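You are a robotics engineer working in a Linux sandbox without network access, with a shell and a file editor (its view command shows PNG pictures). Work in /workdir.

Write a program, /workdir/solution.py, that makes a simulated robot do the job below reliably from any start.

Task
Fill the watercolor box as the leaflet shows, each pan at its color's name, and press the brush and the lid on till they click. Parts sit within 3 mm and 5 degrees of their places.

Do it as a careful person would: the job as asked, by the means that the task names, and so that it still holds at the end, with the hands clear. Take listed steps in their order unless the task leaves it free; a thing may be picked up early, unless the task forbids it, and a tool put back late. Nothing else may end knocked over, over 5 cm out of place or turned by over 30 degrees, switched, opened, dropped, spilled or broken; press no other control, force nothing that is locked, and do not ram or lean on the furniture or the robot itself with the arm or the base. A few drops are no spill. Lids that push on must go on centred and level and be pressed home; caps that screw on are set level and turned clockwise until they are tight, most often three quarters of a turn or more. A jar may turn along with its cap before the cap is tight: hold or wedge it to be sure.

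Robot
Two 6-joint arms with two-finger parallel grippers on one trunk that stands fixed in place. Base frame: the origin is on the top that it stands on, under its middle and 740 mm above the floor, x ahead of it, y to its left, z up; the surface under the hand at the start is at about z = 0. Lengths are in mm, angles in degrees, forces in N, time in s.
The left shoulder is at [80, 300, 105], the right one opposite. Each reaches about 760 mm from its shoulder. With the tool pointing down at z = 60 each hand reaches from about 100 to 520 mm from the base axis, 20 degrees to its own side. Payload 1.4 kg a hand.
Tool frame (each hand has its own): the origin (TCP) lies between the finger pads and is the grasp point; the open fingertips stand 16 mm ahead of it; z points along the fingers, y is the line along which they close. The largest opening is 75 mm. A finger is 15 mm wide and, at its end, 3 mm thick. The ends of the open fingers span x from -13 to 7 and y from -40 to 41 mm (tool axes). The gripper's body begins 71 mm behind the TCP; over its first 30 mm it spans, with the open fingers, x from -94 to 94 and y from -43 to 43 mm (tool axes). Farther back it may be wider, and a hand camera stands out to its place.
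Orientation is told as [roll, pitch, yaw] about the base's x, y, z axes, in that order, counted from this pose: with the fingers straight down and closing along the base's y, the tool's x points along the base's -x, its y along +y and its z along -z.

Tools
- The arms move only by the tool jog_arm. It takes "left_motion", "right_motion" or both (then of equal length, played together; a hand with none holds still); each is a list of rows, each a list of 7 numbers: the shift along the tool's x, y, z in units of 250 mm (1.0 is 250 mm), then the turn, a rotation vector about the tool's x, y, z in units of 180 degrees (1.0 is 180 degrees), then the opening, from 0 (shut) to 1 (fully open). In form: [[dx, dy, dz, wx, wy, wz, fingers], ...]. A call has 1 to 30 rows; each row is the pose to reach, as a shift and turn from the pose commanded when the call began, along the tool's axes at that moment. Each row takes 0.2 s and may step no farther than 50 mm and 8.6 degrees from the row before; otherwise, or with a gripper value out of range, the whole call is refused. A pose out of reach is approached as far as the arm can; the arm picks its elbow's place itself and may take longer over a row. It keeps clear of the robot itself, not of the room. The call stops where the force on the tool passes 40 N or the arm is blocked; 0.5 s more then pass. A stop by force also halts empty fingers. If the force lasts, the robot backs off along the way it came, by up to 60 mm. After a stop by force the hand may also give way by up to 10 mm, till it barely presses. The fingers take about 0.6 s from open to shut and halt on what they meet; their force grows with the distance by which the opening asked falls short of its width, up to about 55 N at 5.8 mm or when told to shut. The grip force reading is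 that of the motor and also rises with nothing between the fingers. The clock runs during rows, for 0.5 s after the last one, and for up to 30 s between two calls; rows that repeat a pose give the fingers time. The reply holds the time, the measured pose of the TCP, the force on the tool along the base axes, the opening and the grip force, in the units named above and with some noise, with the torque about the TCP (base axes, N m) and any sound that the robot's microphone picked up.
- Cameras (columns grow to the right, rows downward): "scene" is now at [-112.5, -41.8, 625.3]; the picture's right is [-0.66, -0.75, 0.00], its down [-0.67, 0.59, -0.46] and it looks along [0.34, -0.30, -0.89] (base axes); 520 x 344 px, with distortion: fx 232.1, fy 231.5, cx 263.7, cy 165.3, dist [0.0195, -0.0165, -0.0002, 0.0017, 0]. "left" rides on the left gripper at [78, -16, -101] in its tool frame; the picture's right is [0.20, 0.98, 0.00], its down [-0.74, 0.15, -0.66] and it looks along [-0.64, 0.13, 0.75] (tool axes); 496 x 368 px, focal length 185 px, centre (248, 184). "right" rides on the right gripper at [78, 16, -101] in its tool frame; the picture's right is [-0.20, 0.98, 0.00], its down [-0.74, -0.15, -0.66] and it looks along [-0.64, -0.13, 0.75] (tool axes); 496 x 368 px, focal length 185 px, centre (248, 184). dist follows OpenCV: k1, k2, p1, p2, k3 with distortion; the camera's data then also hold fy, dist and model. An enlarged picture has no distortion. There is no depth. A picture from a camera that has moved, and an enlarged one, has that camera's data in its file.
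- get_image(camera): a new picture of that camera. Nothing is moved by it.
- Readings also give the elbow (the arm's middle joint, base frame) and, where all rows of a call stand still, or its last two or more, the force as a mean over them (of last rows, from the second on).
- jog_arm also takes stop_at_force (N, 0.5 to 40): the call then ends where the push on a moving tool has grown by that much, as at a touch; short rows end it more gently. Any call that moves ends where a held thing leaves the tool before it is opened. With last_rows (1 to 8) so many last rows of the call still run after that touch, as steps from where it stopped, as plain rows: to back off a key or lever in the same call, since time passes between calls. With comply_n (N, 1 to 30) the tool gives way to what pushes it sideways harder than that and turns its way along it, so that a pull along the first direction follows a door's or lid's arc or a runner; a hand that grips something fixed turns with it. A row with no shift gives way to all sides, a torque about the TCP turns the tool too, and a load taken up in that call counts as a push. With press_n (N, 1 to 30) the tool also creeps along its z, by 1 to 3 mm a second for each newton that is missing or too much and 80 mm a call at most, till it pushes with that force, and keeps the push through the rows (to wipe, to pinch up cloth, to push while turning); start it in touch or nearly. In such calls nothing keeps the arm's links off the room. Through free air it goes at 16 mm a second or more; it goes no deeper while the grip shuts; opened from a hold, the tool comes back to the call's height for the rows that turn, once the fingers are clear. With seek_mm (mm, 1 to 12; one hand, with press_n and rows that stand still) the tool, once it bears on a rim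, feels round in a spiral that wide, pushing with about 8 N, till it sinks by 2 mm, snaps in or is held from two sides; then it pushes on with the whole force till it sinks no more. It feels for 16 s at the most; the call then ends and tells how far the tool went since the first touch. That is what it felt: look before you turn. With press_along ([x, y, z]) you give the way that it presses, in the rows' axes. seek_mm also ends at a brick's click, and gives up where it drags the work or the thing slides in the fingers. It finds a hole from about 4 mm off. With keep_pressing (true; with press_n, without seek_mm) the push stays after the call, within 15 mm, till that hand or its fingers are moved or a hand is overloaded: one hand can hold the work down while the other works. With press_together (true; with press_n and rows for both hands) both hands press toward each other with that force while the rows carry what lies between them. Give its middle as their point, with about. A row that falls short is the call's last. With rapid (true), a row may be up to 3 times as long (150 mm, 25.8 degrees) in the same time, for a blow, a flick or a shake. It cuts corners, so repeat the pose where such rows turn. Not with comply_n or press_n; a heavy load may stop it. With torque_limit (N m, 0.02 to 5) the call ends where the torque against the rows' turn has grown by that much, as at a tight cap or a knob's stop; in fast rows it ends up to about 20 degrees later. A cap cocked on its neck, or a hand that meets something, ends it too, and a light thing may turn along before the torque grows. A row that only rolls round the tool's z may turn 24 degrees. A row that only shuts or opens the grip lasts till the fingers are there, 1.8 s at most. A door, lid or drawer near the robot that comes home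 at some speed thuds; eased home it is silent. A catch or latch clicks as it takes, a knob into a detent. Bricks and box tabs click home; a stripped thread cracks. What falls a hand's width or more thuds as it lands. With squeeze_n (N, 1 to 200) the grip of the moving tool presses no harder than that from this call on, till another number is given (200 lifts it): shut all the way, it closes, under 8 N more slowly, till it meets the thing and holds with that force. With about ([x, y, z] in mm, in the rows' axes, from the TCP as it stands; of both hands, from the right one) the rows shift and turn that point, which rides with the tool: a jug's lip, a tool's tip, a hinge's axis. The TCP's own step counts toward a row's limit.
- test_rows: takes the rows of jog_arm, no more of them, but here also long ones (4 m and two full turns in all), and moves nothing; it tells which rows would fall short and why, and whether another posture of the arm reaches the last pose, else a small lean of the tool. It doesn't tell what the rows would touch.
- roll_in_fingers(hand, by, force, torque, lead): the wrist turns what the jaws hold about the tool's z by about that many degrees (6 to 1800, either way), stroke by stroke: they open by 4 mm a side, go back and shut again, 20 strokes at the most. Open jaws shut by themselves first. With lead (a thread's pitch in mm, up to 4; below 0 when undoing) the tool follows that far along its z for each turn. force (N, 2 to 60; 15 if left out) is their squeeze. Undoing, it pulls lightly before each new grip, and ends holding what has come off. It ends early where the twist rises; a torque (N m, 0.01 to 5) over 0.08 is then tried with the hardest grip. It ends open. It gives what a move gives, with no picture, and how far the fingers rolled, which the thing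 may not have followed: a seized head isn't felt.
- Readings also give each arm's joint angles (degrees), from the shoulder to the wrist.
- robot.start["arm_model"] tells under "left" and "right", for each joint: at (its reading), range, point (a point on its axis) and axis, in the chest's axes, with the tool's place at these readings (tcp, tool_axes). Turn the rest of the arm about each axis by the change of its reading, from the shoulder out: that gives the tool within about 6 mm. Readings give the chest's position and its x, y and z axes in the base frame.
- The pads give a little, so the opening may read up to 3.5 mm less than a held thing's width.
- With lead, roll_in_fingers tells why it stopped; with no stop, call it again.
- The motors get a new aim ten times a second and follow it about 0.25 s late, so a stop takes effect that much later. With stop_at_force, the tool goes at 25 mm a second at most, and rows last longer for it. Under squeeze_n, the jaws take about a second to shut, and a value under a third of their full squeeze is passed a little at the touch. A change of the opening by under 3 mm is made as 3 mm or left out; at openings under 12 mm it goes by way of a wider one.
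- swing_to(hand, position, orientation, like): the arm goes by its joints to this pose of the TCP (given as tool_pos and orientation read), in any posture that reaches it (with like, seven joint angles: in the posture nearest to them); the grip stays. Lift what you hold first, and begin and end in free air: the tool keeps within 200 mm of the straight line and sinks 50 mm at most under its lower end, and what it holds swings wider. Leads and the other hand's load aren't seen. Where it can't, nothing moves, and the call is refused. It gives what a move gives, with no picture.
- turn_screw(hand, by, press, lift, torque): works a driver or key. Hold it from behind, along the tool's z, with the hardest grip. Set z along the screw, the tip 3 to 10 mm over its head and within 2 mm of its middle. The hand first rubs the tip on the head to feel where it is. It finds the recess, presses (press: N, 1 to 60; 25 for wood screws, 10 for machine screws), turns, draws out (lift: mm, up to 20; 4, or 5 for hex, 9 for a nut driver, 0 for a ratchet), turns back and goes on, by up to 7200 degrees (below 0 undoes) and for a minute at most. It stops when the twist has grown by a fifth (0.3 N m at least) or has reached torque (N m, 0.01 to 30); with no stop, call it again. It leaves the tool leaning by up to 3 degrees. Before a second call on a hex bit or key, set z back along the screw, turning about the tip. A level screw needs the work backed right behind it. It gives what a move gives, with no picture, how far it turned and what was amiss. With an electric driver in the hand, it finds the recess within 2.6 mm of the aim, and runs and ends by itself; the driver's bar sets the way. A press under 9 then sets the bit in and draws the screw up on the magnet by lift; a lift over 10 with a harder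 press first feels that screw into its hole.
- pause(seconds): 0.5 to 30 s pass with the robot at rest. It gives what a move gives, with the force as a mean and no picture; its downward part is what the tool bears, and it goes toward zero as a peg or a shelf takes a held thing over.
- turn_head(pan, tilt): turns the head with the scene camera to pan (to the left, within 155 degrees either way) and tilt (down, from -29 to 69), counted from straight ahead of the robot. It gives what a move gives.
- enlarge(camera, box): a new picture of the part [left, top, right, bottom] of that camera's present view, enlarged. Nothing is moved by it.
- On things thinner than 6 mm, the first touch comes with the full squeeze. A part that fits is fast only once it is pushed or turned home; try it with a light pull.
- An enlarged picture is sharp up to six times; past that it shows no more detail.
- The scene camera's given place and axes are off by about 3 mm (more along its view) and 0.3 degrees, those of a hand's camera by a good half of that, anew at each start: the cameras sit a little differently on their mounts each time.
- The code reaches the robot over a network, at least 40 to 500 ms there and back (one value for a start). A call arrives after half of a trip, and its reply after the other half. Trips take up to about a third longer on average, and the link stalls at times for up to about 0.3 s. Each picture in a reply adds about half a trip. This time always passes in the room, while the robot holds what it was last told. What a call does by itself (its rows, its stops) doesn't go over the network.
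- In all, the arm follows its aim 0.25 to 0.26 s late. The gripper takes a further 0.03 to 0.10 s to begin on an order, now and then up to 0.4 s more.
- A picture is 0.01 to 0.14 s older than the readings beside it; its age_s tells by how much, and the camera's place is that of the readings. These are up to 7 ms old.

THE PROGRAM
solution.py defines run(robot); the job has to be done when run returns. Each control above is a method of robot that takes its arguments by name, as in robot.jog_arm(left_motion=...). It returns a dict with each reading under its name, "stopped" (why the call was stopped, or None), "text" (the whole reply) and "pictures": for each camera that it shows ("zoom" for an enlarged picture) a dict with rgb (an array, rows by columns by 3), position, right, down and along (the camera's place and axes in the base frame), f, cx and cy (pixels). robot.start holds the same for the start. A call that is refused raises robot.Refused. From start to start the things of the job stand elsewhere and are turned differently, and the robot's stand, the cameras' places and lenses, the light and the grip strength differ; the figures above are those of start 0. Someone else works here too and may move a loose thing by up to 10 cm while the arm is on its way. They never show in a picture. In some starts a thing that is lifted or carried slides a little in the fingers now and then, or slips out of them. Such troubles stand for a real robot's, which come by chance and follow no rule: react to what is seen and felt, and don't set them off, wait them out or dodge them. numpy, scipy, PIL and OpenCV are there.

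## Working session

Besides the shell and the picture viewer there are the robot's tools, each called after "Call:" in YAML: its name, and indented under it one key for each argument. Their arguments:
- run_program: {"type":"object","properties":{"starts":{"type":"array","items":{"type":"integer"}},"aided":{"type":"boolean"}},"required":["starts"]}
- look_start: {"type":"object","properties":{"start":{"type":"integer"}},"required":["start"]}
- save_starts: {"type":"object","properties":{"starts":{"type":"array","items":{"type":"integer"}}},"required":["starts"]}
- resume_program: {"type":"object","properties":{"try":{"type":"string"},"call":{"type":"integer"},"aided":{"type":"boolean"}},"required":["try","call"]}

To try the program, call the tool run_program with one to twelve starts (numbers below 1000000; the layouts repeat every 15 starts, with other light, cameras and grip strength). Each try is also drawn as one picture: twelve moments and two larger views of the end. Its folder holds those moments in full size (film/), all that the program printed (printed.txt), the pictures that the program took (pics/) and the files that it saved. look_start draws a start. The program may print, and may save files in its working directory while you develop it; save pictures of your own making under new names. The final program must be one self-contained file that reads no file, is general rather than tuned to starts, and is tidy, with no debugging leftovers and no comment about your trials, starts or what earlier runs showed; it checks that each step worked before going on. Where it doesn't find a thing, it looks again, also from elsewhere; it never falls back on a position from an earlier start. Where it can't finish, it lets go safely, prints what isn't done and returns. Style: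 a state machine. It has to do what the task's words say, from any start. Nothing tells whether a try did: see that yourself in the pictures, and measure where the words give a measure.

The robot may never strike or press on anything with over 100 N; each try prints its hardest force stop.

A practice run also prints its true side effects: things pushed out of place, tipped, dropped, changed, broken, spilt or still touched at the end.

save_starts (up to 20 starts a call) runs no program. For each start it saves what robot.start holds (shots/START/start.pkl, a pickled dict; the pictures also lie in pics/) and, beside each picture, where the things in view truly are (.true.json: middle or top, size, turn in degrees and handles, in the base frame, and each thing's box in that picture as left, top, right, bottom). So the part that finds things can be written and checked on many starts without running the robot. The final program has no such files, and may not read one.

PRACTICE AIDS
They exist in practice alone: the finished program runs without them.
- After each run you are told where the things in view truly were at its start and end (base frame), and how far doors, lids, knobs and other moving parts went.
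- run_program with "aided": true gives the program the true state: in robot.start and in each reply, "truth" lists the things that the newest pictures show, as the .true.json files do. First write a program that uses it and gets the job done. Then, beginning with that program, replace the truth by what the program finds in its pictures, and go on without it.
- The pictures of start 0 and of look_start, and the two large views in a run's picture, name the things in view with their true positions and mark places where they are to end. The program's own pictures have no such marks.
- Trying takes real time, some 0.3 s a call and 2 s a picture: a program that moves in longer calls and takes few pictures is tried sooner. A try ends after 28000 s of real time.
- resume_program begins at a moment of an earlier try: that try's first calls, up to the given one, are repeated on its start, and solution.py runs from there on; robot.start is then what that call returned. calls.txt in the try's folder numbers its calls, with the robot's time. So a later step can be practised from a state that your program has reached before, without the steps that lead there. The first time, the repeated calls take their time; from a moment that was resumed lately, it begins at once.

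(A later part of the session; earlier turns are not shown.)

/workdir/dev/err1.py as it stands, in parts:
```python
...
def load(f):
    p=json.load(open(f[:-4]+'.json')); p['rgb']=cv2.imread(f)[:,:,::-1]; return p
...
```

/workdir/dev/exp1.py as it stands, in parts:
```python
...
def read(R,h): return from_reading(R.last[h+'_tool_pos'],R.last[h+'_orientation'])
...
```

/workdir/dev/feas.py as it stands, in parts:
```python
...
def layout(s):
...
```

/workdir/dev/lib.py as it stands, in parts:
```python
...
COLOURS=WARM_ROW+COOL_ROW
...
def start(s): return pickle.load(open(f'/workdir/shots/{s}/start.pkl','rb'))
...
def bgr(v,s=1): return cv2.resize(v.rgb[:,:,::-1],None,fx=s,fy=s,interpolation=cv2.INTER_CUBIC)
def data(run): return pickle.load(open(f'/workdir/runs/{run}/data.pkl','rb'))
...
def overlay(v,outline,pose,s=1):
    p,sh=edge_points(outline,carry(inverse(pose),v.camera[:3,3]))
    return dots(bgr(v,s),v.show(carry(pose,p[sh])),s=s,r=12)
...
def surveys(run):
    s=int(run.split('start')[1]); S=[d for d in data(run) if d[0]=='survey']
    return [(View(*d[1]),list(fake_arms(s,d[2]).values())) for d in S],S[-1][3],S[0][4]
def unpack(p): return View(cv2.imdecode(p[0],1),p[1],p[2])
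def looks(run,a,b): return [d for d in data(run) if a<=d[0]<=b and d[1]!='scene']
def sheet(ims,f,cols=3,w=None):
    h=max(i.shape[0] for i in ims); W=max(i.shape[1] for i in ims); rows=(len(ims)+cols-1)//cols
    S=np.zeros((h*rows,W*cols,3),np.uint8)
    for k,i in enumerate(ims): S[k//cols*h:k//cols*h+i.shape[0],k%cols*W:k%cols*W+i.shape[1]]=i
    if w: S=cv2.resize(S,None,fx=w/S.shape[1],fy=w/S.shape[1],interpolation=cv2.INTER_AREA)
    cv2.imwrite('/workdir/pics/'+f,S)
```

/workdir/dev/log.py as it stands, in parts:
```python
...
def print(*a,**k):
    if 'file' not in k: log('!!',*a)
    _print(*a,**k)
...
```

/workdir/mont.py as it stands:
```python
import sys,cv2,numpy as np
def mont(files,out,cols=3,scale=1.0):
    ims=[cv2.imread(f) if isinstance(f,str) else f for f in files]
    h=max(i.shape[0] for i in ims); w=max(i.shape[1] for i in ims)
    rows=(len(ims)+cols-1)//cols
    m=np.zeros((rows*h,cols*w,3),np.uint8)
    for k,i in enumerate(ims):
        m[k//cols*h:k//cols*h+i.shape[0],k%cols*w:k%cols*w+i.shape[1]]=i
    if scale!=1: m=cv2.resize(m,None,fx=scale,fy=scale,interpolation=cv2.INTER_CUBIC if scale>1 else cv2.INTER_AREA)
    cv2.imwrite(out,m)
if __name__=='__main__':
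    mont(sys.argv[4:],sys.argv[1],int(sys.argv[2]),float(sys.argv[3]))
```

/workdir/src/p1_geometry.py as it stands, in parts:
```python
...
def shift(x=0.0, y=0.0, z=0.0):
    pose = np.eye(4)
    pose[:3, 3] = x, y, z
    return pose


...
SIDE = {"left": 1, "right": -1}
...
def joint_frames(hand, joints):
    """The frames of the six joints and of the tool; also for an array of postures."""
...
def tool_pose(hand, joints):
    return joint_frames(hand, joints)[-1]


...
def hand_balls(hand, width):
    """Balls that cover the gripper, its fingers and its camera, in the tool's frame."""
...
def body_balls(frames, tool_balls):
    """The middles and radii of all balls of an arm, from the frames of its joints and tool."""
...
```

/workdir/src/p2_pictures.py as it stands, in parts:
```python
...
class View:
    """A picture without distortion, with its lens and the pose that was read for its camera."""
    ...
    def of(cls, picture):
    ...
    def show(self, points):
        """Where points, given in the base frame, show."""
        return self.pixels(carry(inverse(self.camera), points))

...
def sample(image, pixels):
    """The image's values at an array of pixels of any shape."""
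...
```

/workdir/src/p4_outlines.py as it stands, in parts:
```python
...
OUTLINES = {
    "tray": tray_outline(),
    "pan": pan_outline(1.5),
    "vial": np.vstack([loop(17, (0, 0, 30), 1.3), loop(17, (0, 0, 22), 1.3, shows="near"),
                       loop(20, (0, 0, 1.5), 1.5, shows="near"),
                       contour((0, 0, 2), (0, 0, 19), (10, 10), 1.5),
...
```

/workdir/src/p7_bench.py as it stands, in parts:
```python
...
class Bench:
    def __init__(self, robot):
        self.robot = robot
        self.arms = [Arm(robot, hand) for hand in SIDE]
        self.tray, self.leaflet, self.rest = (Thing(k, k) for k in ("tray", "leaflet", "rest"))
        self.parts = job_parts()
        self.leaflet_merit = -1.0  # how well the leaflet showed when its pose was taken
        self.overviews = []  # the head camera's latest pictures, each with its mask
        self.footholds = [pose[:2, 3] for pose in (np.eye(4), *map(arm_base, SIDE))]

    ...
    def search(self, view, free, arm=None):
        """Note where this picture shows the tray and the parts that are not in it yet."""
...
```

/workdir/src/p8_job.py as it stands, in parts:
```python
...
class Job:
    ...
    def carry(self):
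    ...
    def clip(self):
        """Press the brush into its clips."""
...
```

```bash
cd /workdir/dev; cat > t.py <<'E'
from lib import *
from scipy.optimize import minimize
R=pickle.load(open('selfc.pkl','rb'))
S=[]
for hand,q,left,bad,near,T,rows,by in R:
    if not bad:
        if not rows: S.append((hand,q[-1],0))
    else:
        S.append((hand,q[-1],1)); k=rows[0]-12
        if k>0 and rows==list(range(rows[0],19)): S.append((hand,q[k-1],0)); k<6 and S.append((hand,q[k],1))
y=np.array([s[2] for s in S]); M=[]
for hand,q,_ in S:
    m,r=body_balls(joint_frames(hand,q),hand_balls(hand,45)); m=m*(1,SIDE[hand],1); M.append(m)
M=np.array(M); own=M[:,:8]; A=M[:,8:]; ra=r[8:]; nh=len(hand_balls('left',45)); print(M.shape,y.sum())
H=M[:,-nh:]; rh=r[-nh:]
downs=(np.linalg.norm(H[:,:,None]-own[:,None],axis=-1)-r[:8]-rh[:,None])
d_own=downs.min((1,2))
def box(P,c,h):
    o=abs(P-c)-h; return np.linalg.norm(np.maximum(o,0),axis=-1)+np.minimum(o.max(-1),0)
def dists(x):
    cx,hx,hy,h,px,phx,phy,ph,pr,sl,p0,mo=x
    d1=(box(A,(cx,300,0),np.array((hx,hy,h)))-ra).min(1)
    d2=(box(A,(px,0,0),np.array((phx,phy,ph)))-ra).min(1)
    d3=(np.hypot(A[...,0]-p0+sl/100*A[...,2],A[...,1])-pr-ra).min(1)
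    return np.array([d1,d2,d3,d_own-mo])
def loss(x): return np.logaddexp(0,dists(x).min(0)*(2*y-1)/2).clip(0,4).sum()+(((x-x0)/100)**2).sum()
x0=np.array([60,50,100,30,0,50,50,50,35,20,0,0.]); best=None
rng=np.random.default_rng(0); x=x0.copy(); l=loss(x); t0=time.time()
while time.time()-t0<100:
    z=x+rng.normal(size=12)*rng.choice([1,3,10,20])*(rng.random(12)<.3); m=loss(z)
    if m<l: x,l=z,m
D=dists(x); d=D.min(0); print(x.round(),l,'wrong',((d<0)!=y).sum(),np.bincount(D.argmin(0)[y==1]))
print('bad with d>0',np.sort(d[(y==1)&(d>0)]).round()); print('ok with d<0',np.sort(d[(y==0)&(d<0)]).round())
for s,dd,k in zip(S,d,D.argmin(0)):
    if (s[2] and dd>4) or (not s[2] and dd<-6): print(s[2],s[0],s[1].round(),tool_pose(s[0],s[1])[:3,3].round(),round(dd),k)
E
python3 t.py
```

```text
(606, 130, 3) 294
[ 57.  38. 109.  55.  -9.  48.  43.  54.  44.  42.  19.  -7.] 197.31019570418474 wrong 82 [156   9  48  81]
bad with d>0 [ 0.  0.  0.  0.  1.  1.  1.  1.  1.  1.  1.  1.  1.  1.  1.  2.  2.  2.  2.  2.  2.  2.  2.  3.  3.  3.  4.  4.  4.  4.  5.  5.  5.  6.  6.  7.  7.  8.  8. 13.]
ok with d<0 [-22. -17. -17. -12.  -7.  -6.  -6.  -6.  -5.  -5.  -5.  -4.  -4.  -4.  -4.  -4.  -4.  -4.  -4.  -4.  -4.  -3.  -3.  -3.  -3.  -2.  -2.  -2.  -2.  -2.  -2.  -2.  -2.  -2.  -1.  -1.  -1.  -1.  -1.
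  -1.  -1.  -1.]
1 left [-40. -34. 151.  62.  -0.  77.] [171. 263.  24.] 7 3
1 left [-40. -35. 147.  68.  -0.  77.] [171. 263.  44.] 5 3
0 right [-50. -32. 144.  70.  30.  94.] [ 106. -423.   52.] -7 0
0 right [ 86.  -4. 125.  56.  30.  84.] [122. -55.  52.] -22 2
0 right [81. 26. 93. 54.  6. 39.] [108.  74.  34.] -12 2
0 right [ 79.  -8. 136.  52.  -0.  91.] [ 56. -82.  24.] -17 2
0 right [100. -23. 141.  62.  -0.  47.] [   5. -177.   44.] -6 0
1 left [ 25. -38. 164.  53.  30. -91.] [198. 231.  22.] 8 3
1 right [  2. -30. 140.  70.  -0. -29.] [ 161. -317.   64.] 6 3
0 left [-84.  12. 105.  63.  -0. -52.] [57.  6. 64.] -17 2
1 right [-25. -44. 154.  56.  14.  44.] [ 160. -358.   23.] 4 3
1 right [-25. -45. 150.  61.  14.  44.] [ 160. -358.   43.] 5 3
1 right [-23. -34. 151.  63.  -0. -89.] [ 150. -387.   24.] 8 3
1 right [-23. -35. 147.  68.  -0. -89.] [ 150. -387.   44.] 7 3
1 right [ 27. -30. 150.  61.  -0.  46.] [ 134. -226.   24.] 4 3
1 left [-57. -37. 151.  58.  -7. -41.] [111. 203.  24.] 6 3
1 left [-57. -38. 147.  63.  -7. -41.] [111. 203.  44.] 5 3
1 right [-52. -34. 163.  48. -30.  98.] [ 229. -320.   22.] 13 0
```

```bash
cd /workdir/dev; cat > t2.py <<'E'
exec(open('t.py').read().split('def dists')[0])
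def dists(x):
    cx,hx,hy,h,px,ph,pr,qr,sl,p0,mo,cy=x
    d1=(box(A,(cx,cy,0),np.array((hx,hy,h)))-ra).min(1)
    d2=(np.sqrt((A[...,0]-px)**2+A[...,1]**2+np.maximum(A[...,2]-ph,0)**2)-pr-ra).min(1)
    d3=(np.hypot(A[...,0]-p0+sl/100*A[...,2],A[...,1])-qr-ra).min(1)
    return np.array([d1,d2,d3,d_own-mo])
def loss(x): return np.logaddexp(0,dists(x).min(0)*(2*y-1)/2).clip(0,4).sum()+(((x-x0)/100)**2).sum()
x0=np.array([57,38,109,55,0,100,30,30,30,0,-7.,300])
rng=np.random.default_rng(0); x=x0.copy(); l=loss(x); t0=time.time()
while time.time()-t0<60:
    z=x+rng.normal(size=12)*rng.choice([1,3,10,20])*(rng.random(12)<.3); m=loss(z)
    if m<l: x,l=z,m
D=dists(x); d=D.min(0); print(x.round(),l,'wrong',((d<0)!=y).sum(),np.bincount(D.argmin(0)[y==1]))
print('bad with d>0',np.sort(d[(y==1)&(d>0)]).round()[-15:]); print('ok with d<0',np.sort(d[(y==0)&(d<0)]).round()[:15])
E
python3 t2.py; sed -n 1,67p x6.py | cut -c1-230; grep -n -A22 "def tray_move" x3.py | cut -c1-200
```

```text
(606, 130, 3) 294
[ 57.  39. 109.  55.   4.  69.  37.  27.  25.  -7.  -7. 301.] 193.45906879941793 wrong 82 [156  47  10  81]
bad with d>0 [ 4.  4.  4.  4.  5.  5.  6.  6.  7.  7.  8.  8. 13. 13. 13.]
ok with d<0 [-7. -7. -6. -6. -6. -5. -5. -5. -5. -4. -4. -4. -4. -4. -4.]
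def snap(E,arm,tag,point=None,zoom=1):
    v=arm.look(point,zoom); E.data.append(('snap',pack(v),tag,arm.pose,arm.width,{n:E.robot.pose(n) for n in ('lid','brush','tray')},getattr(arm,'held',None))); return v
KK=np.array([200,200,110,10,10,8.])
TIP=[0,0,16]
def jac(hand,q):
    F=joint_frames(hand,q); p=carry(F[-1],TIP)
    return np.array([np.r_[np.cross(f[:3,a],p-f[:3,3])/1000,f[:3,a]] for f,a in zip(F,JOINT_AXES)])
def against(arm,pose,force):
    q=arm.posture_for(pose); return q+np.degrees(jac(arm.hand,q)[:,:3]@force/KK)
class Seq:
    def __init__(s,E,arm): s.E,s.arm,s.cmd=E,arm,arm.read_pose; s.log('start')
    def log(s,tag):
        a=s.arm; r=s.E.robot.last; w=np.r_[r[a.hand+'_ft_force'],r[a.hand+'_torque']]
        s.E.data.append(('log',tag,joints_for(a.hand,s.cmd),a.joints,w,a.pose))
    def play(s,Q,tag):
        a=s.arm; P=tool_pose(a.hand,np.array(Q)); rows=[[*(motion_of(inverse(s.cmd)@p)/((250,)*3+(180,)*3)).tolist(),a.opening/75] for p in P]
        r=s.E.robot.jog_arm(**{a.hand+'_motion':rows}); a.note(r); s.cmd=P[-1]; s.log(tag)
        if r['stopped']: print('STOP',r['stopped'][:70]); s.cmd=a.read_pose; a.slide(shift(z=50)@a.pose); raise Trouble('stop')
def attempt(E,arm,roll,opening,lean,press,way,length):
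    p=E.by['lid']; E.robot.get_image(camera='scene'); p.pose=E.robot.pose('lid'); b=arm_base(arm.hand)[:3,3]
    best=None; score=-1e9
    L=grid(np.linspace(-120,120,61),np.linspace(-60,60,31),(38,)); ins=np.minimum(130.5-abs(L[:,0]),70.5-abs(L[:,1])); pts=carry(p.pose,L); r=np.hypot(*(pts-b)[:,:2].T); keep=(r<r.min()+45)&(ins<30)
    pts,ins,r=pts[keep],ins[keep],r[keep]; out=np.degrees(np.arctan2(*(pts-b)[:,1::-1].T)); B=hand_balls(arm.hand,opening)
    for sg in (1,-1):
        R=flat(pts[:,0],pts[:,1],out,38)@turn(Y,-lean)@turn(Z,roll*sg)@DOWN
        tip=np.array([-4*np.sign(R[0,2,0]) if roll<85 else 0,np.sign(R[0,2,1])*opening/2,16]); tool=R@shift(*-tip)
        q=arm.posture_for(np.array([shift(z=30)@tool,tool,shift(z=8)@tool]))
        ok=(joint_room(q).min(0)>8)&(q[...,2].min(0)>42)&(E.room(arm,p).left_at(q,B).min(0)>0)&(E.room(arm).left_at(q[2],B)>3)
        sc=np.where(ok,np.minimum(ins,22)-r/6,-1e9); i=sc.argmax()
        if sc[i]>score: score=sc[i]; best=pts[i],tool[i],q[:,i],tip; info='ins %d sg %d elbow %d'%(ins[i],sg,q[1,i,2])
    if best is None: print('no pose',roll,opening,lean); return
    c,tool,q,TIP[:]=best
    if not E.go(arm,q[0],opening): print('no way'); return
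    arm.slide(shift(z=12)@tool); F0=arm.force; snap(E,arm,'drag hover'); S=Seq(E,arm)
    d=(b-c)*(1,1,0); d/=np.linalg.norm(d); d=turn(Z,way)[:3,:3]@d; N=np.array([0,0,-press]); pull=0.3*press
    S.play([against(arm,shift(z=h)@tool,N*0) for h in (6,0)]+[against(arm,tool,N*k) for k in np.r_[np.linspace(0,1,8)[1:],1]],'pressed'); snap(E,arm,'pressed'); p0=arm.pose; F1=arm.force
    log=[]; loc=carry(inverse(p.pose),c)
    for a0 in (0,length/2):
        S.play([against(arm,shift(*d*s)@tool,N+d*pull*min(1,s/15)) for s in a0+np.linspace(0,length/2,7)[1:]],'dragged'); E.robot.get_image(camera='scene')
        log.append('%.0f F%.0f/%.0f'%((carry(E.robot.pose('lid'),loc)-c)@d,-(arm.force-F0)@d,(arm.force-F0)[2]))
    snap(E,arm,'dragged'); end=shift(*d*length)@tool
    S.play([against(arm,end,(N+d*pull)*k) for k in (.75,.5,.25,0)]+[against(arm,shift(z=h)@end,N*0) for h in (10,20,30,40,40,40)],'up'); E.robot.get_image(camera='scene')
    n=E.robot.pose('lid')
    print(info,'r%d'%np.hypot(*(c-b)[:2]),'roll',roll,'open',opening,'lean',lean,'N',press,'way',way,'F',(F1-F0).round(),*log,'end %.0f'%((carry(n,loc)-c)@d),round(yaw_of(n)-yaw_of(p.pose)))
def push_back(E,arm,back):
    p=E.by['lid']; p.pose=E.robot.pose('lid'); b=arm_base(arm.hand)[:3,3]
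    c=min(carry(p.pose,grid((-45,45),(-70.5,70.5),(15,))),key=lambda c:np.linalg.norm(c-b)); out=np.degrees(np.arctan2(*(c-b)[1::-1]))
    tool=flat(c[0],c[1],out,22)@turn(Y,-62)@turn(Z,90)@DOWN@shift(z=-16)
    if E.go(arm,arm.posture_for(shift(-18,0,25)@tool),0):
        arm.slide(shift(-18)@tool,shift(back-5)@tool,shift(back-25,0,35)@tool,step=6); E.robot.get_image(camera='scene')
def run(robot):
    E=Exp(robot); t0=time.time(); x=round(E.tray[0,3])
    try:
        for a in E.arms.values(): E.park(a,(0,))
        arm=E.arms['right']; arm.find_fingertips(arm.look(carry(arm.pose,(0,0,8)),2.5))
        E.calib(arm); E.sync(); E.y0=E.robot.pose('lid')[1,3]
        V=[(90,32,50),(65,36,50),(70,32,55),(60,38,48)]; x0=E.robot.pose('lid')[0,3]
        for press in (8,5,11):
            for v in V:
                try:
                    attempt(E,arm,*v,press,0,44)
                    back=x0-E.robot.pose('lid')[0,3]
                    if back>15: push_back(E,arm,back)
                except Trouble as e: print(v,e)
        robot.turn_head(pan=150,tilt=-20); robot.get_image(camera='scene')
    finally:
        E.save(); print('real',round(time.time()-t0))
34:def tray_move(E,arm):
35-    E.sync(); best=None
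36-    for tw in (0,180):
37-        for lean in (0,15,-15):
38-            tool=E.tray@shift(42.5,0,17)@turn(Z,tw)@turn(Y,-lean)@DOWN@shift(z=-16); q=arm.posture_for(shift(z=35)@tool)
39-            if joint_room(q)>5 and best is None: best=tool,q
40-    assert E.go(arm,best[1],35); E.see_tray(arm); arm.slide(best[0]); arm.set_fingers(0,squeeze_n=40); print('w',arm.width)
41-    arm.slide(shift(30,-95*SIDE[arm.hand])@shift(z=0.5)@arm.pose,step=6); print(arm.force); arm.set_fingers(35); arm.slide(shift(z=50)@arm.pose); arm.look(); print('tray moved',(E.robot.pose('tray'
42-def rows_test(E,arm):
43-    p=E.by['vial']
44-    for yaw in (0,60,-60):
45-      for lean in (0,-20):
46-        b=arm_base(arm.hand)[:3,3]; c=p.pose[:3,3]; out=np.degrees(np.arctan2(*(c-b)[1::-1]))
47-        tool=flat(c[0],c[1],out,10)@turn(Y,-lean)@turn(Z,yaw)@DOWN@shift(z=-16); q=arm.posture_for(np.array([shift(z=60)@tool,tool]))
48-        if joint_room(q).min()>0:
49-            rows=[[*(motion_of(inverse(arm.read_pose)@x)/((250,)*3+(180,)*3)).tolist(),0.5] for x in tool_pose(arm.hand,q)]
50-            r=E.robot.test_rows(**{arm.hand+'_motion':rows}); print(yaw,lean,q[1].round(0),{k:v for k,v in r.items() if k not in('truth',)})
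51-        else: print(yaw,lean,'no ik',q[1])
52-def run(robot):
53-    E=Exp(robot); t0=time.time(); x=round(E.tray[0,3]); print(x)
54-    try:
55-        E.fingers(); arm=E.near(); other=[a for a in E.arms.values() if a is not arm][0]; E.park(other,(0,)); E.calib(arm); E.sync()
56-        if x==293: rows_test(E,arm); near_tests(E,arm,[(0,0,0,4),(0,0,0,4),(0,0,0,12),(0,0,0,12),(0,0,0,25),(0,0,0,25)])
```

```bash
cd /workdir/dev; cat > t3.py <<'E'
from lib import *
from feas import layout
ims=[]
for s,run in ((1,'014_start16'),(2,'014_start17'),(4,'014_start19'),(6,None),(7,'014_start22'),(10,'014_start25')):
    if run: v=surveys(run)[0][-1][0]
    else: v=View.of(start(s)['pictures']['scene'])
    xs=np.arange(950,-50,-2.); ys=np.arange(520,-520,-2.)
    P=np.stack(list(np.meshgrid(xs,ys,indexing='ij'))+[np.zeros((len(xs),len(ys)))],-1)
    im=np.ascontiguousarray(sample(v.rgb,v.show(P.reshape(-1,3)).reshape(P.shape[:2]+(2,)))[:,:,::-1])
    px=lambda p:np.c_[(520-p[:,1])/2,(950-p[:,0])/2].astype(np.int32)
    parts,tray,L,arms=layout(s); by={p.name:p for p in parts}
    for T,(a,b),c in ((tray,(131,71),(0,255,0)),(by['lid'].pose,(131,71),(0,0,255)),(by['lid'].pose,(36,7),(0,0,255)),(by['brush'].pose,(45,13),(255,0,255)),(L@shift(0,95),(210,95),(255,255,0))):
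        cv2.polylines(im,[px(carry(T,np.array([(a,b,0),(-a,b,0),(-a,-b,0),(a,-b,0)])))],True,c,1,cv2.LINE_AA)
    for y in (300,-300):
        for r in (520,660): cv2.circle(im,tuple(px(np.array([[60,y]]))[0].tolist()),r//2,(0,200,255),1,cv2.LINE_AA)
    cv2.putText(im,str(s),(5,25),0,1,(0,0,255),2); ims.append(im)
sheet(ims,'a.png',3)
E
python3 t3.py
```

```text
(no output)
```

View /workdir/pics/a.png

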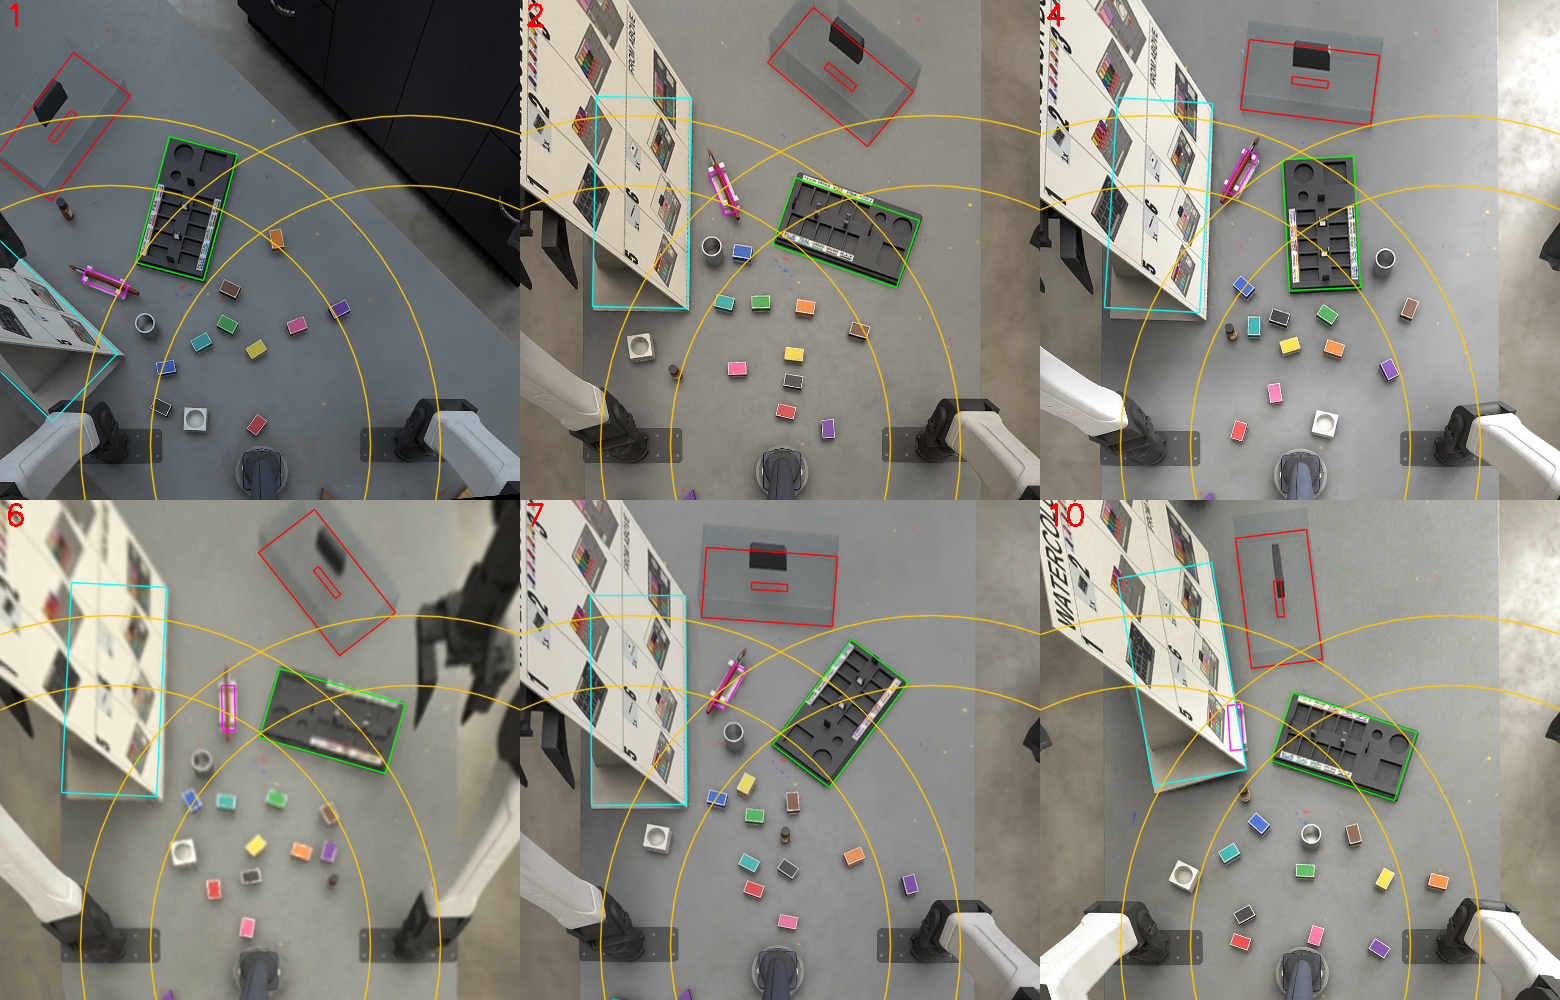

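```bash
cd /workdir; grep -B4 -m1 "vial: it does not sit" runs/019_start11/log.txt | cut -c1-170; grep "seated.*z \[8.0, 3[68]" runs/019_start*/log.txt | cut -c1-130 | head -14; grep -B4 -m1 "tray does not show" runs/019_start1/log.txt | cut -c1-170;  grep -B4 -m1 "tray does not show" runs/019_start12/log.txt | cut -c1-170; cd dev; cat > t.py <<'E'
from lib import *
import re
ims=[]
for s in (11,13,14,9):
    L=open(f'../runs/019_start{s}/log.txt').read().splitlines(); i=[k for k,l in enumerate(L) if 'CHECK vial' in l][0]; n=int(L[i].split()[0])
    ims.append(bgr(unpack(looks(f'019_start{s}',n+1,n+2)[-1][2])))
L=open(f'../runs/019_start1/log.txt').read().splitlines(); ns=[int(l.split()[0]) for l in L if 'tray does not show' in l]
for n in ns[:2]:
    d=looks('019_start1',n-1,n)[-1]; ims.append(overlay(unpack(d[2]),OUTLINES['tray'],d[6]['tray']))
sheet(ims,'a.png',3)
E
python3 t.py
```

```text
 369   549 RELEASE vial right
 371   554 CHECK vial right
 372   554   tray 0.73/0.59/1 [-0.2 -0.2  0.9  0.  -0.3  0.2]
 373   554   seated False 0.49/1.00/2 [-2.   0.5  0.6 -0.9 -0.1  0.2] [ 5.5 -1.  -2.2] true [294.0, -348.0, 23.0] yaw 166.0 tilt 64 z [6.0, 39.0]
 373   554 !! vial: it does not sit in its place
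runs/019_start0/log.txt: 334   660   seated True 0.87/1.00/2 [-0.2 -0.3  0.7  0.3 -0.5 -0.9] [ 0.   0.  -0.2] true [324.0, -408.0,
runs/019_start1/log.txt: 799  1832   seated True 0.84/1.00/2 [-0.7  0.9  2.8  0.9  0.3 -0.7] [-0.2 -0.2 -0.2] true [593.0, 167.0, 
runs/019_start13/log.txt: 334   622   seated True 0.82/1.00/2 [-1.3 -2.  -0.  -3.3  3.  -0.8] [ 1.1 -0.  -0.2] true [180.0, -295.0
runs/019_start13/log.txt: 393   712   seated True 0.85/1.00/2 [ 0.5  0.4  0.2 -0.1 -0.3  0.4] [ 0.1 -0.1 -0.2] true [177.0, -250.0
runs/019_start14/log.txt: 343   588   seated True 0.98/1.00/2 [-0.9 -0.1  1.4 -0.4 -0.4 -0. ] [ 0.2 -0.3 -0.2] true [304.0, -382.0
runs/019_start14/log.txt: 420   732   seated True 0.87/1.00/2 [ 0.1  0.1  1.3 -0.3 -3.1 -0.1] [ 1.  -0.6 -0.2] true [294.0, -428.0
runs/019_start2/log.txt: 815  1968   seated True 0.96/1.00/2 [-2.1  1.8 -0.7  0.3  0.1 -0. ] [-0.5 -0.  -0.2] true [501.0, -193.0,
runs/019_start2/log.txt: 869  2034   seated True 0.90/1.00/2 [-0.3  1.  -0.2 -0.4 -0.4  0.3] [ 0.3  0.  -0.2] true [482.0, -236.0,
runs/019_start5/log.txt: 345   570   seated True 0.83/1.00/2 [ 1.8 -0.   0.4  0.6  0.7 -0. ] [ 1.2  0.3 -0.2] true [174.0, 11.0, 2
runs/019_start5/log.txt: 407   645   seated True 0.85/1.00/2 [ 0.7 -0.6  0.4 -0.3 -0.1  0.6] [-0.1  0.2 -0.2] true [131.0, -2.0, 2
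runs/019_start9/log.txt: 446   759   seated True 0.96/1.00/2 [-0.5  0.6  1.4  0.6 -0.2  0.1] [-0.7  0.2 -0.2] true [247.0, -292.0,
runs/019_start9/log.txt: 499   829   seated True 0.85/1.00/2 [-0.5  0.2  0.3 -0.1 -0.2 -0.2] [ 0.1 -0.4 -0.2] true [244.0, -339.0,
 840  1889   load True 0.95/0.80/1 [-0.3 -0.   0.7 -0.1 -0.   0. ] w 36.1
 840  1889   offset [-9.8 -1.3 39.1  0.3 -0.4  0.5] F [-7.8  2.4 -2.7] [-10.5  -2.1  39.8]
 841  1892 INSERT cup left
 843  1893   tray 0.78/0.13/1 None
 843  1893 !! cup: the tray does not show
 154   352   tray 0.54/0.66/6 [-0.7  0.3  0.5 -0.2  0.   0.1]
 155   352   load True 0.99/0.88/1 [-0.1 -0.   1.   0.1 -0.1 -0. ] w 35.0
 155   352   offset [ 0.2 -0.1  7.2 -0.2 -0.  -0.3] F [2.7 0.7 0. ] [ 0.3 -0.2  6.8]
 157   356   tray 0.50/0.67/6 None
 157   356 !! red: the tray does not show
```

View /workdir/pics/a.png

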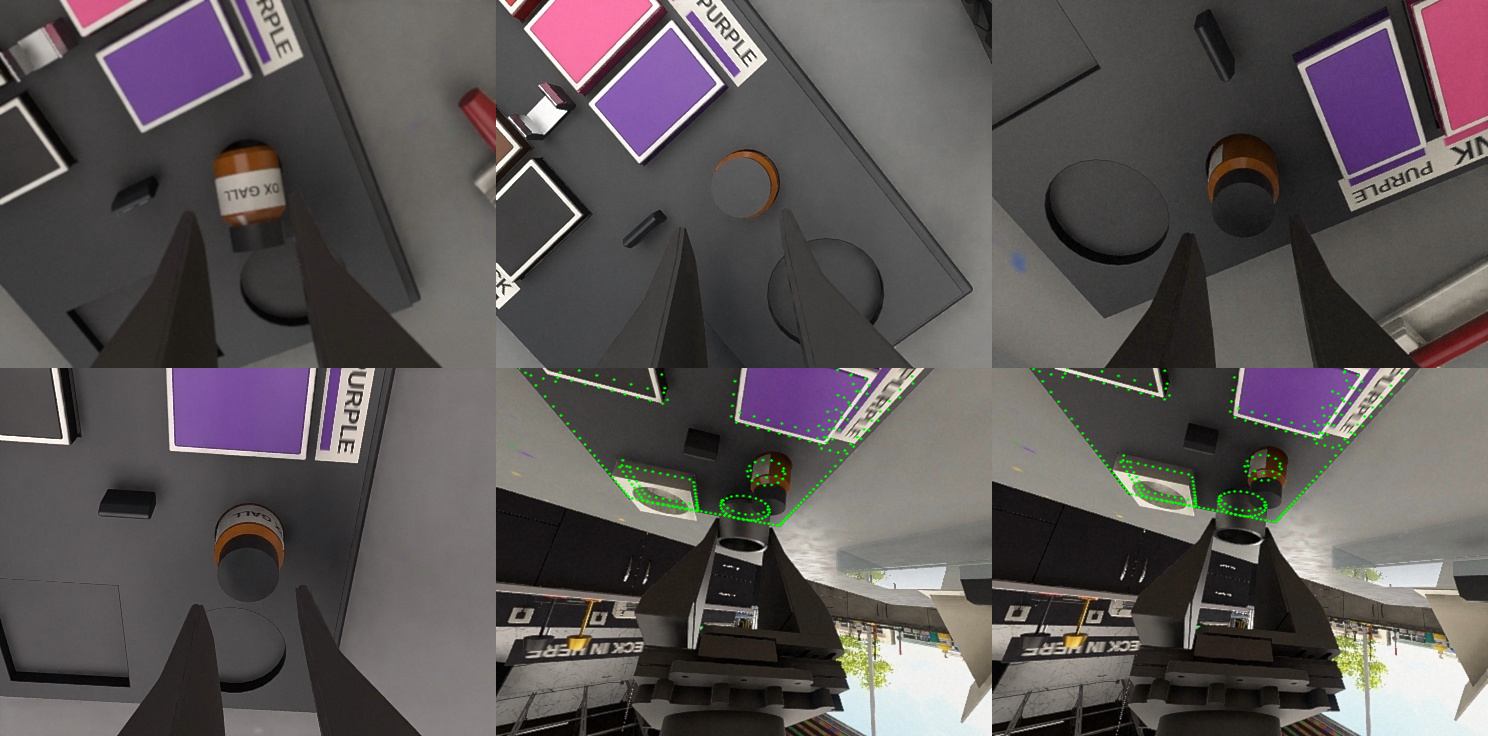

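```bash
cd /workdir; for s in 11 12; do echo == $s; awk '/PREPARE vial/{f=1} f{print} /CHECK vial/{n++} /seated/&&n{exit}' runs/019_start$s/log.txt | grep -v "tray 0" | cut -c1-150 | head -34; done
```

```text
== 11
 343   519 PREPARE vial right
 343   519   plan right cost 1.0 w 20 lean 0 tip [0. 0. 8.] spot None
 343   519 REACH vial right
 344   524   go right True [-67. -15. 131.  65.  -0.  86.]
 345   524   see True 0.87/1.00/2 (174,-457,0.0|-0) (174,-458,-0.2|-0) true [173.0, -460.0, 15.0] yaw 103.0 tilt 0 z [0.0, 30.0]
 345   524 GRASP vial right
 349   529   load True 0.87/0.61/1 [ 1.2 -0.1  1.   0.2  0.1 -0. ] w 18.5
 350   532 CARRY vial right
 351   534   go right True [-21.  -4. 120.  64.  -1.  83.]
 353   534   load True 0.82/0.60/1 [ 0.9 -0.1  1.3  0.2  0.3  0. ] w 18.5
 353   534   offset [ 0.3  2.6 40.4  0.6  0.8 -0.5] F [-2.   0.6 -0.8] [-0.2  3.4 41.8]
 354   537 INSERT vial right
 357   538   load True 0.74/0.61/4 [ 5.2 -0.4  0.2  0.2 -6.9 -0. ] w 18.5
 357   538   offset [ 4.6 -2.1  7.  -1.9 -6.4 -0.1] F [ 0.3 -0.2  0.4] [-0.4  0.4  9.8]
 360   540   load True 0.69/0.61/4 [ 5.4 -0.5  0.1  0.1 -7.2 -0. ] w 18.5
 360   540   offset [-0.2 -0.4  6.9 -0.  -0.7 -0. ] F [-2.9  3.6 -0.6] [-3.3  1.6  8.8]
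 363   543   load True 0.72/0.60/4 [ 5.4 -0.6 -0.  -0.1 -7.1 -0. ] w 18.5
 363   543   offset [ 1.3  0.9  8.1 -0.  -0.  -0.2] F [-1.3  1.3 -1.5] [-2.2  3.5 10.8]
 366   545   load True 0.70/0.60/4 [ 5.5 -0.6 -0.2 -0.1 -7.  -0. ] w 18.5
 366   545   offset [ 0.6 -0.3  7.5 -0.2  0.1 -0.1] F [2.4 0.3 0.6] [-2.3  2.6  9.8]
 369   549   load True 0.67/0.60/4 [ 5.4 -0.7 -0.1 -0.2 -7.  -0. ] w 18.5
 369   549   offset [-0.7 -0.5  1.7  0.3  0.9  0. ] F [-0.9 -1.4  9.7] [-3.3  1.6  3.8]
 369   549 RELEASE vial right
 371   554 CHECK vial right
 373   554   seated False 0.49/1.00/2 [-2.   0.5  0.6 -0.9 -0.1  0.2] [ 5.5 -1.  -2.2] true [294.0, -348.0, 23.0] yaw 166.0 tilt 64 z [6.0, 39.0]
== 12
 364   674 PREPARE vial right
 364   674   plan right cost 1.0 w 20 lean 0 tip [0. 0. 8.] spot None
 364   674 REACH vial right
 365   678   go right True [-13.  28.  83.  69.  -1.  91.]
 366   678   see True 0.90/1.00/2 (463,-346,0.0|-0) (461,-346,0.4|-0) true [456.0, -342.0, 15.0] yaw -127.0 tilt 0 z [0.0, 30.0]
 366   678 GRASP vial right
 370   685   load True 0.86/0.71/1 [-0.9  0.1  3.2 -0.3 -0.  -0. ] w 19.0
 371   688 CARRY vial right
 372   691   go right True [ -7.   5. 112.  63.  -1.  26.]
 374   691   load True 0.92/0.72/1 [-1.2 -0.1  3.2 -0.3  0.6 -0. ] w 18.7
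 374   691   offset [-0.4 -0.2 37.8 -1.2  0.7 -0.6] F [ 3.3 -0.9  0.5] [-1.7 -0.3 38.8]
 375   694 INSERT vial right
 378   695   load True 0.96/0.71/1 [-1.4 -0.2  3.5 -0.5  0.6 -0. ] w 18.7
 378   695   offset [ 0.8  0.2  8.5 -0.4 -0.2  0.5] F [-0.4 -0.7  0.6] [ 0.2 -0.2  8.8]
 381   698   load True 0.68/0.70/4 [ 1.7 -0.1  3.6 -0.5 -5.9  0. ] w 18.7
 381   698   offset [ 0.9  1.4  7.8  5.2 -3.1  0.2] F [ 2.  -0.4 -0.1] [-1.7 -1.3  8.8]
 384   701   load True 0.72/0.75/4 [ 2.9 -0.4  2.9 -0.6 -7.5  0. ] w 18.7
 384   701   offset [ 1.2  2.4  7.5  2.  -1.3 -0. ] F [-4.1  0.4 -0.3] [-0.7 -0.2  7.8]
 387   703   load True 0.67/0.75/4 [ 3.1 -0.5  2.6 -0.7 -7.4  0. ] w 18.7
 387   703   offset [ 0.1 -0.7  7.9  0.3  0.  -0.1] F [-2.6  1.1  0.2] [-1.6 -2.3  8.8]
 390   707   load True 0.62/0.75/4 [ 3.1 -0.7  2.5 -0.8 -7.2  0. ] w 18.7
 390   707   offset [ 0.7 -0.7  3.  -0.5  0.3 -0.4] F [ 1.  -0.5 13.7] [-1.6 -2.3  3.8]
 390   707 RELEASE vial right
 392   713 CHECK vial right
 394   713   seated False 0.39/1.00/2 [ 0.4 -0.2  6.2 -1.7 -1.7 -0.2] [ 2.9  6.  -3.2] true [312.0, -310.0, 23.0] yaw -67.0 tilt 65 z [5.0, 40.0]
```

```bash
cd /workdir/dev; cat > t.py <<'E'
from lib import *
import re
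rows=[]; slips=[]
num=lambda s:np.array(s.split(),float)
for s in (0,1,2,5,9,11,12,13,14):
    L=open(f'../runs/019_start{s}/log.txt').read().splitlines()[:900]; last=None; held=None; name=''; tries=0
    for l in L:
        m=re.search(r'(GRASP|INSERT|RELEASE) (\w+)',l)
        if m:
            name=m.group(2)
            if m.group(1)=='GRASP': held=None
            if m.group(1)=='INSERT': n0=int(l.split()[0])
            if m.group(1)=='RELEASE' and last: rows.append((s,name,int(l.split()[0])-n0,*last))
        m=re.search(r'offset \[(.*?)\] F \[(.*?)\] \[(.*?)\]',l)
        if m: last=(num(m.group(1))[2],num(m.group(2))[2],num(m.group(3))[2])
        m=re.search(r'load (\w+) ([\d.]+)/.*?\[(.*?)\]',l)
        if m:
            h=num(m.group(3))
            if held is not None and (abs(h-held)[:3].max()>1.2 or abs(h-held)[3:].max()>2.5) and name!='brush': print('slip',s,l.split()[0],name,m.group(2),h-held)
            held=h
for k in ('pan','vial','cup','dish'):
    R=np.array([r[2:] for r in rows if (r[1]==k or k=='pan' and r[1] in COLOURS)])
    print(k,len(R),'calls',np.percentile(R[:,0],[10,50,90,100]),'z',np.percentile(R[:,1],[0,10,50,90,100]),'F',np.percentile(R[:,2],[0,10,50,90,100]),'true',np.sort(R[:,3])[-4:])
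ims=[]
for s,n in ((11,349),(11,357),(12,378),(12,381)):
    d=looks(f'019_start{s}',n,n)[0] if s!=12 else None
    if d: v=unpack(d[2]); ims+= [bgr(v)[:,60:440],overlay(v,OUTLINES['vial'],d[3]@d[5])[:,60:440]]
for s in (13,14):
    L=[d for d in data(f'019_start{s}') if d[1]!='scene' and 'vial' in d[6] and d[5] is not None and d[2][1][0]>600]
    for d in (L[0],L[-1]): v=unpack(d[2]); ims+=[overlay(v,OUTLINES['vial'],d[3]@d[5])[:,60:440]]
sheet(ims,'a.png',4)
E
python3 t.py
```

```text
slip 0 68 pink 0.92 [ 0.2  0.  -1.3 -1.9  0.1 -0.1]
slip 0 143 purple 0.98 [-1.9  0.6  2.3 -0.3  1.5 -0.2]
slip 0 321 cup 0.77 [-3.6  0.3  2.9 -0.5  3.   0. ]
slip 0 324 cup 0.78 [ 2.2 -0.2 -1.8  0.3 -1.8  0. ]
slip 0 330 cup 0.78 [ 2.1 -0.2 -1.   0.3 -2.8  0. ]
slip 1 814 dish 0.95 [ 1.3  0.  -0.6  0.  -0.6  0.3]
slip 1 847 cup 0.88 [ 1.8  0.1 -4.   0.1 -1.4 -0. ]
slip 1 863 cup 0.89 [-0.1  0.1 -5.2  0.   0.1  0. ]
slip 1 906 cup 0.87 [-0.8  0.3 -9.1  0.8  0.3  0. ]
slip 1 926 cup 0.86 [-1.  -0.1 -3.5 -0.1 -0.5  0. ]
slip 1 951 cup 0.78 [ 0.8  0.2 -6.1  0.2 -1.1  0. ]
slip 2 725 blue 0.67 [-10.7   0.1  -6.5  -0.  -20.    0. ]
slip 2 739 green 0.98 [ 0.5  0.  -1.1  0.  -2.6  0.1]
slip 2 865 cup 0.75 [ 1.3 -0.1 -0.4 -0.1 -0.4 -0.1]
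slip 5 341 vial 0.70 [ 4.4  0.3 -1.4  0.1 -7.2  0. ]
slip 5 391 cup 0.83 [-3.2 -0.6  2.6  0.1  2.7  0. ]
slip 5 394 cup 0.85 [ 3.2  0.5 -2.5 -0.2 -2.9  0.1]
slip 9 229 red 0.80 [ 2.1  0.   0.9 -0.1 -6.7  0.2]
slip 9 442 vial 0.62 [ 3.7 -0.1 -1.   0.1 -6.3  0. ]
slip 11 72 pink 0.98 [-0.4 -0.2  1.7  1.9  0.1  0.2]
slip 11 75 pink 0.88 [-0.6 -1.2  2.3  0.  -0.1 -0.1]
slip 11 78 pink 0.85 [-0.7 -1.3  3.2  0.9 -0.1  0. ]
slip 11 81 pink 0.91 [ 1.6  2.7 -7.2 -2.8  0.1 -0.2]
slip 11 357 vial 0.74 [ 4.3 -0.3 -1.1  0.  -7.2 -0. ]
slip 12 381 vial 0.68 [ 3.1  0.1  0.1  0.  -6.5  0. ]
slip 13 380 cup 0.80 [-1.8  0.2  1.5 -0.   1.6  0. ]
slip 13 383 cup 0.89 [ 1.9 -0.2 -1.5  0.1 -1.6  0. ]
slip 13 389 cup 0.82 [ 2.  -0.1  0.  -0.3 -4.6  0. ]
slip 14 45 orange 1.00 [-0.4 -0.3  1.8  1.8  0.1  0.2]
slip 14 48 orange 0.86 [ 0.3  0.2 -1.6 -1.8  0.2 -0.1]
slip 14 301 black 0.90 [ 0.4  0.  -0.6  0.  -2.7  0. ]
slip 14 311 black 0.97 [-2.1  0.7  2.4 -0.3  2.  -0.2]
slip 14 339 vial 0.87 [ 1.4 -0.2 -0.5  0.  -2.   0. ]
slip 14 403 cup 0.80 [-2.3  0.1 -2.4  0.2  2.  -0. ]
slip 14 416 cup 0.80 [ 0.9 -0.2 -1.6  0.1  1.4  0. ]
pan 86 calls [ 6. 15. 15. 31.] z [-6.1  -0.35  0.2   1.1   2.8 ] F [-0.6   1.7   6.45 10.65 14.  ] true [0.8 0.8 1.8 1.8]
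vial 8 calls [12. 15. 15. 15.] z [-1.5  -1.22  0.25  2.16  3.  ] F [ 1.6   2.44  6.   10.9  13.7 ] true [-0.2  0.8  3.8  3.8]
cup 6 calls [ 9. 15. 15. 15.] z [-0.6  -0.4   0.65  1.65  2.  ] F [ 4.8   6.2   8.95 12.85 15.5 ] true [-0.2 -0.2 -0.2  1.8]
dish 8 calls [ 8.1 15.  15.  15. ] z [-0.3  -0.23  0.    1.05  1.4 ] F [0.3  2.75 5.15 8.95 9.3 ] true [-0.2 -0.2  1.8  1.8]
```

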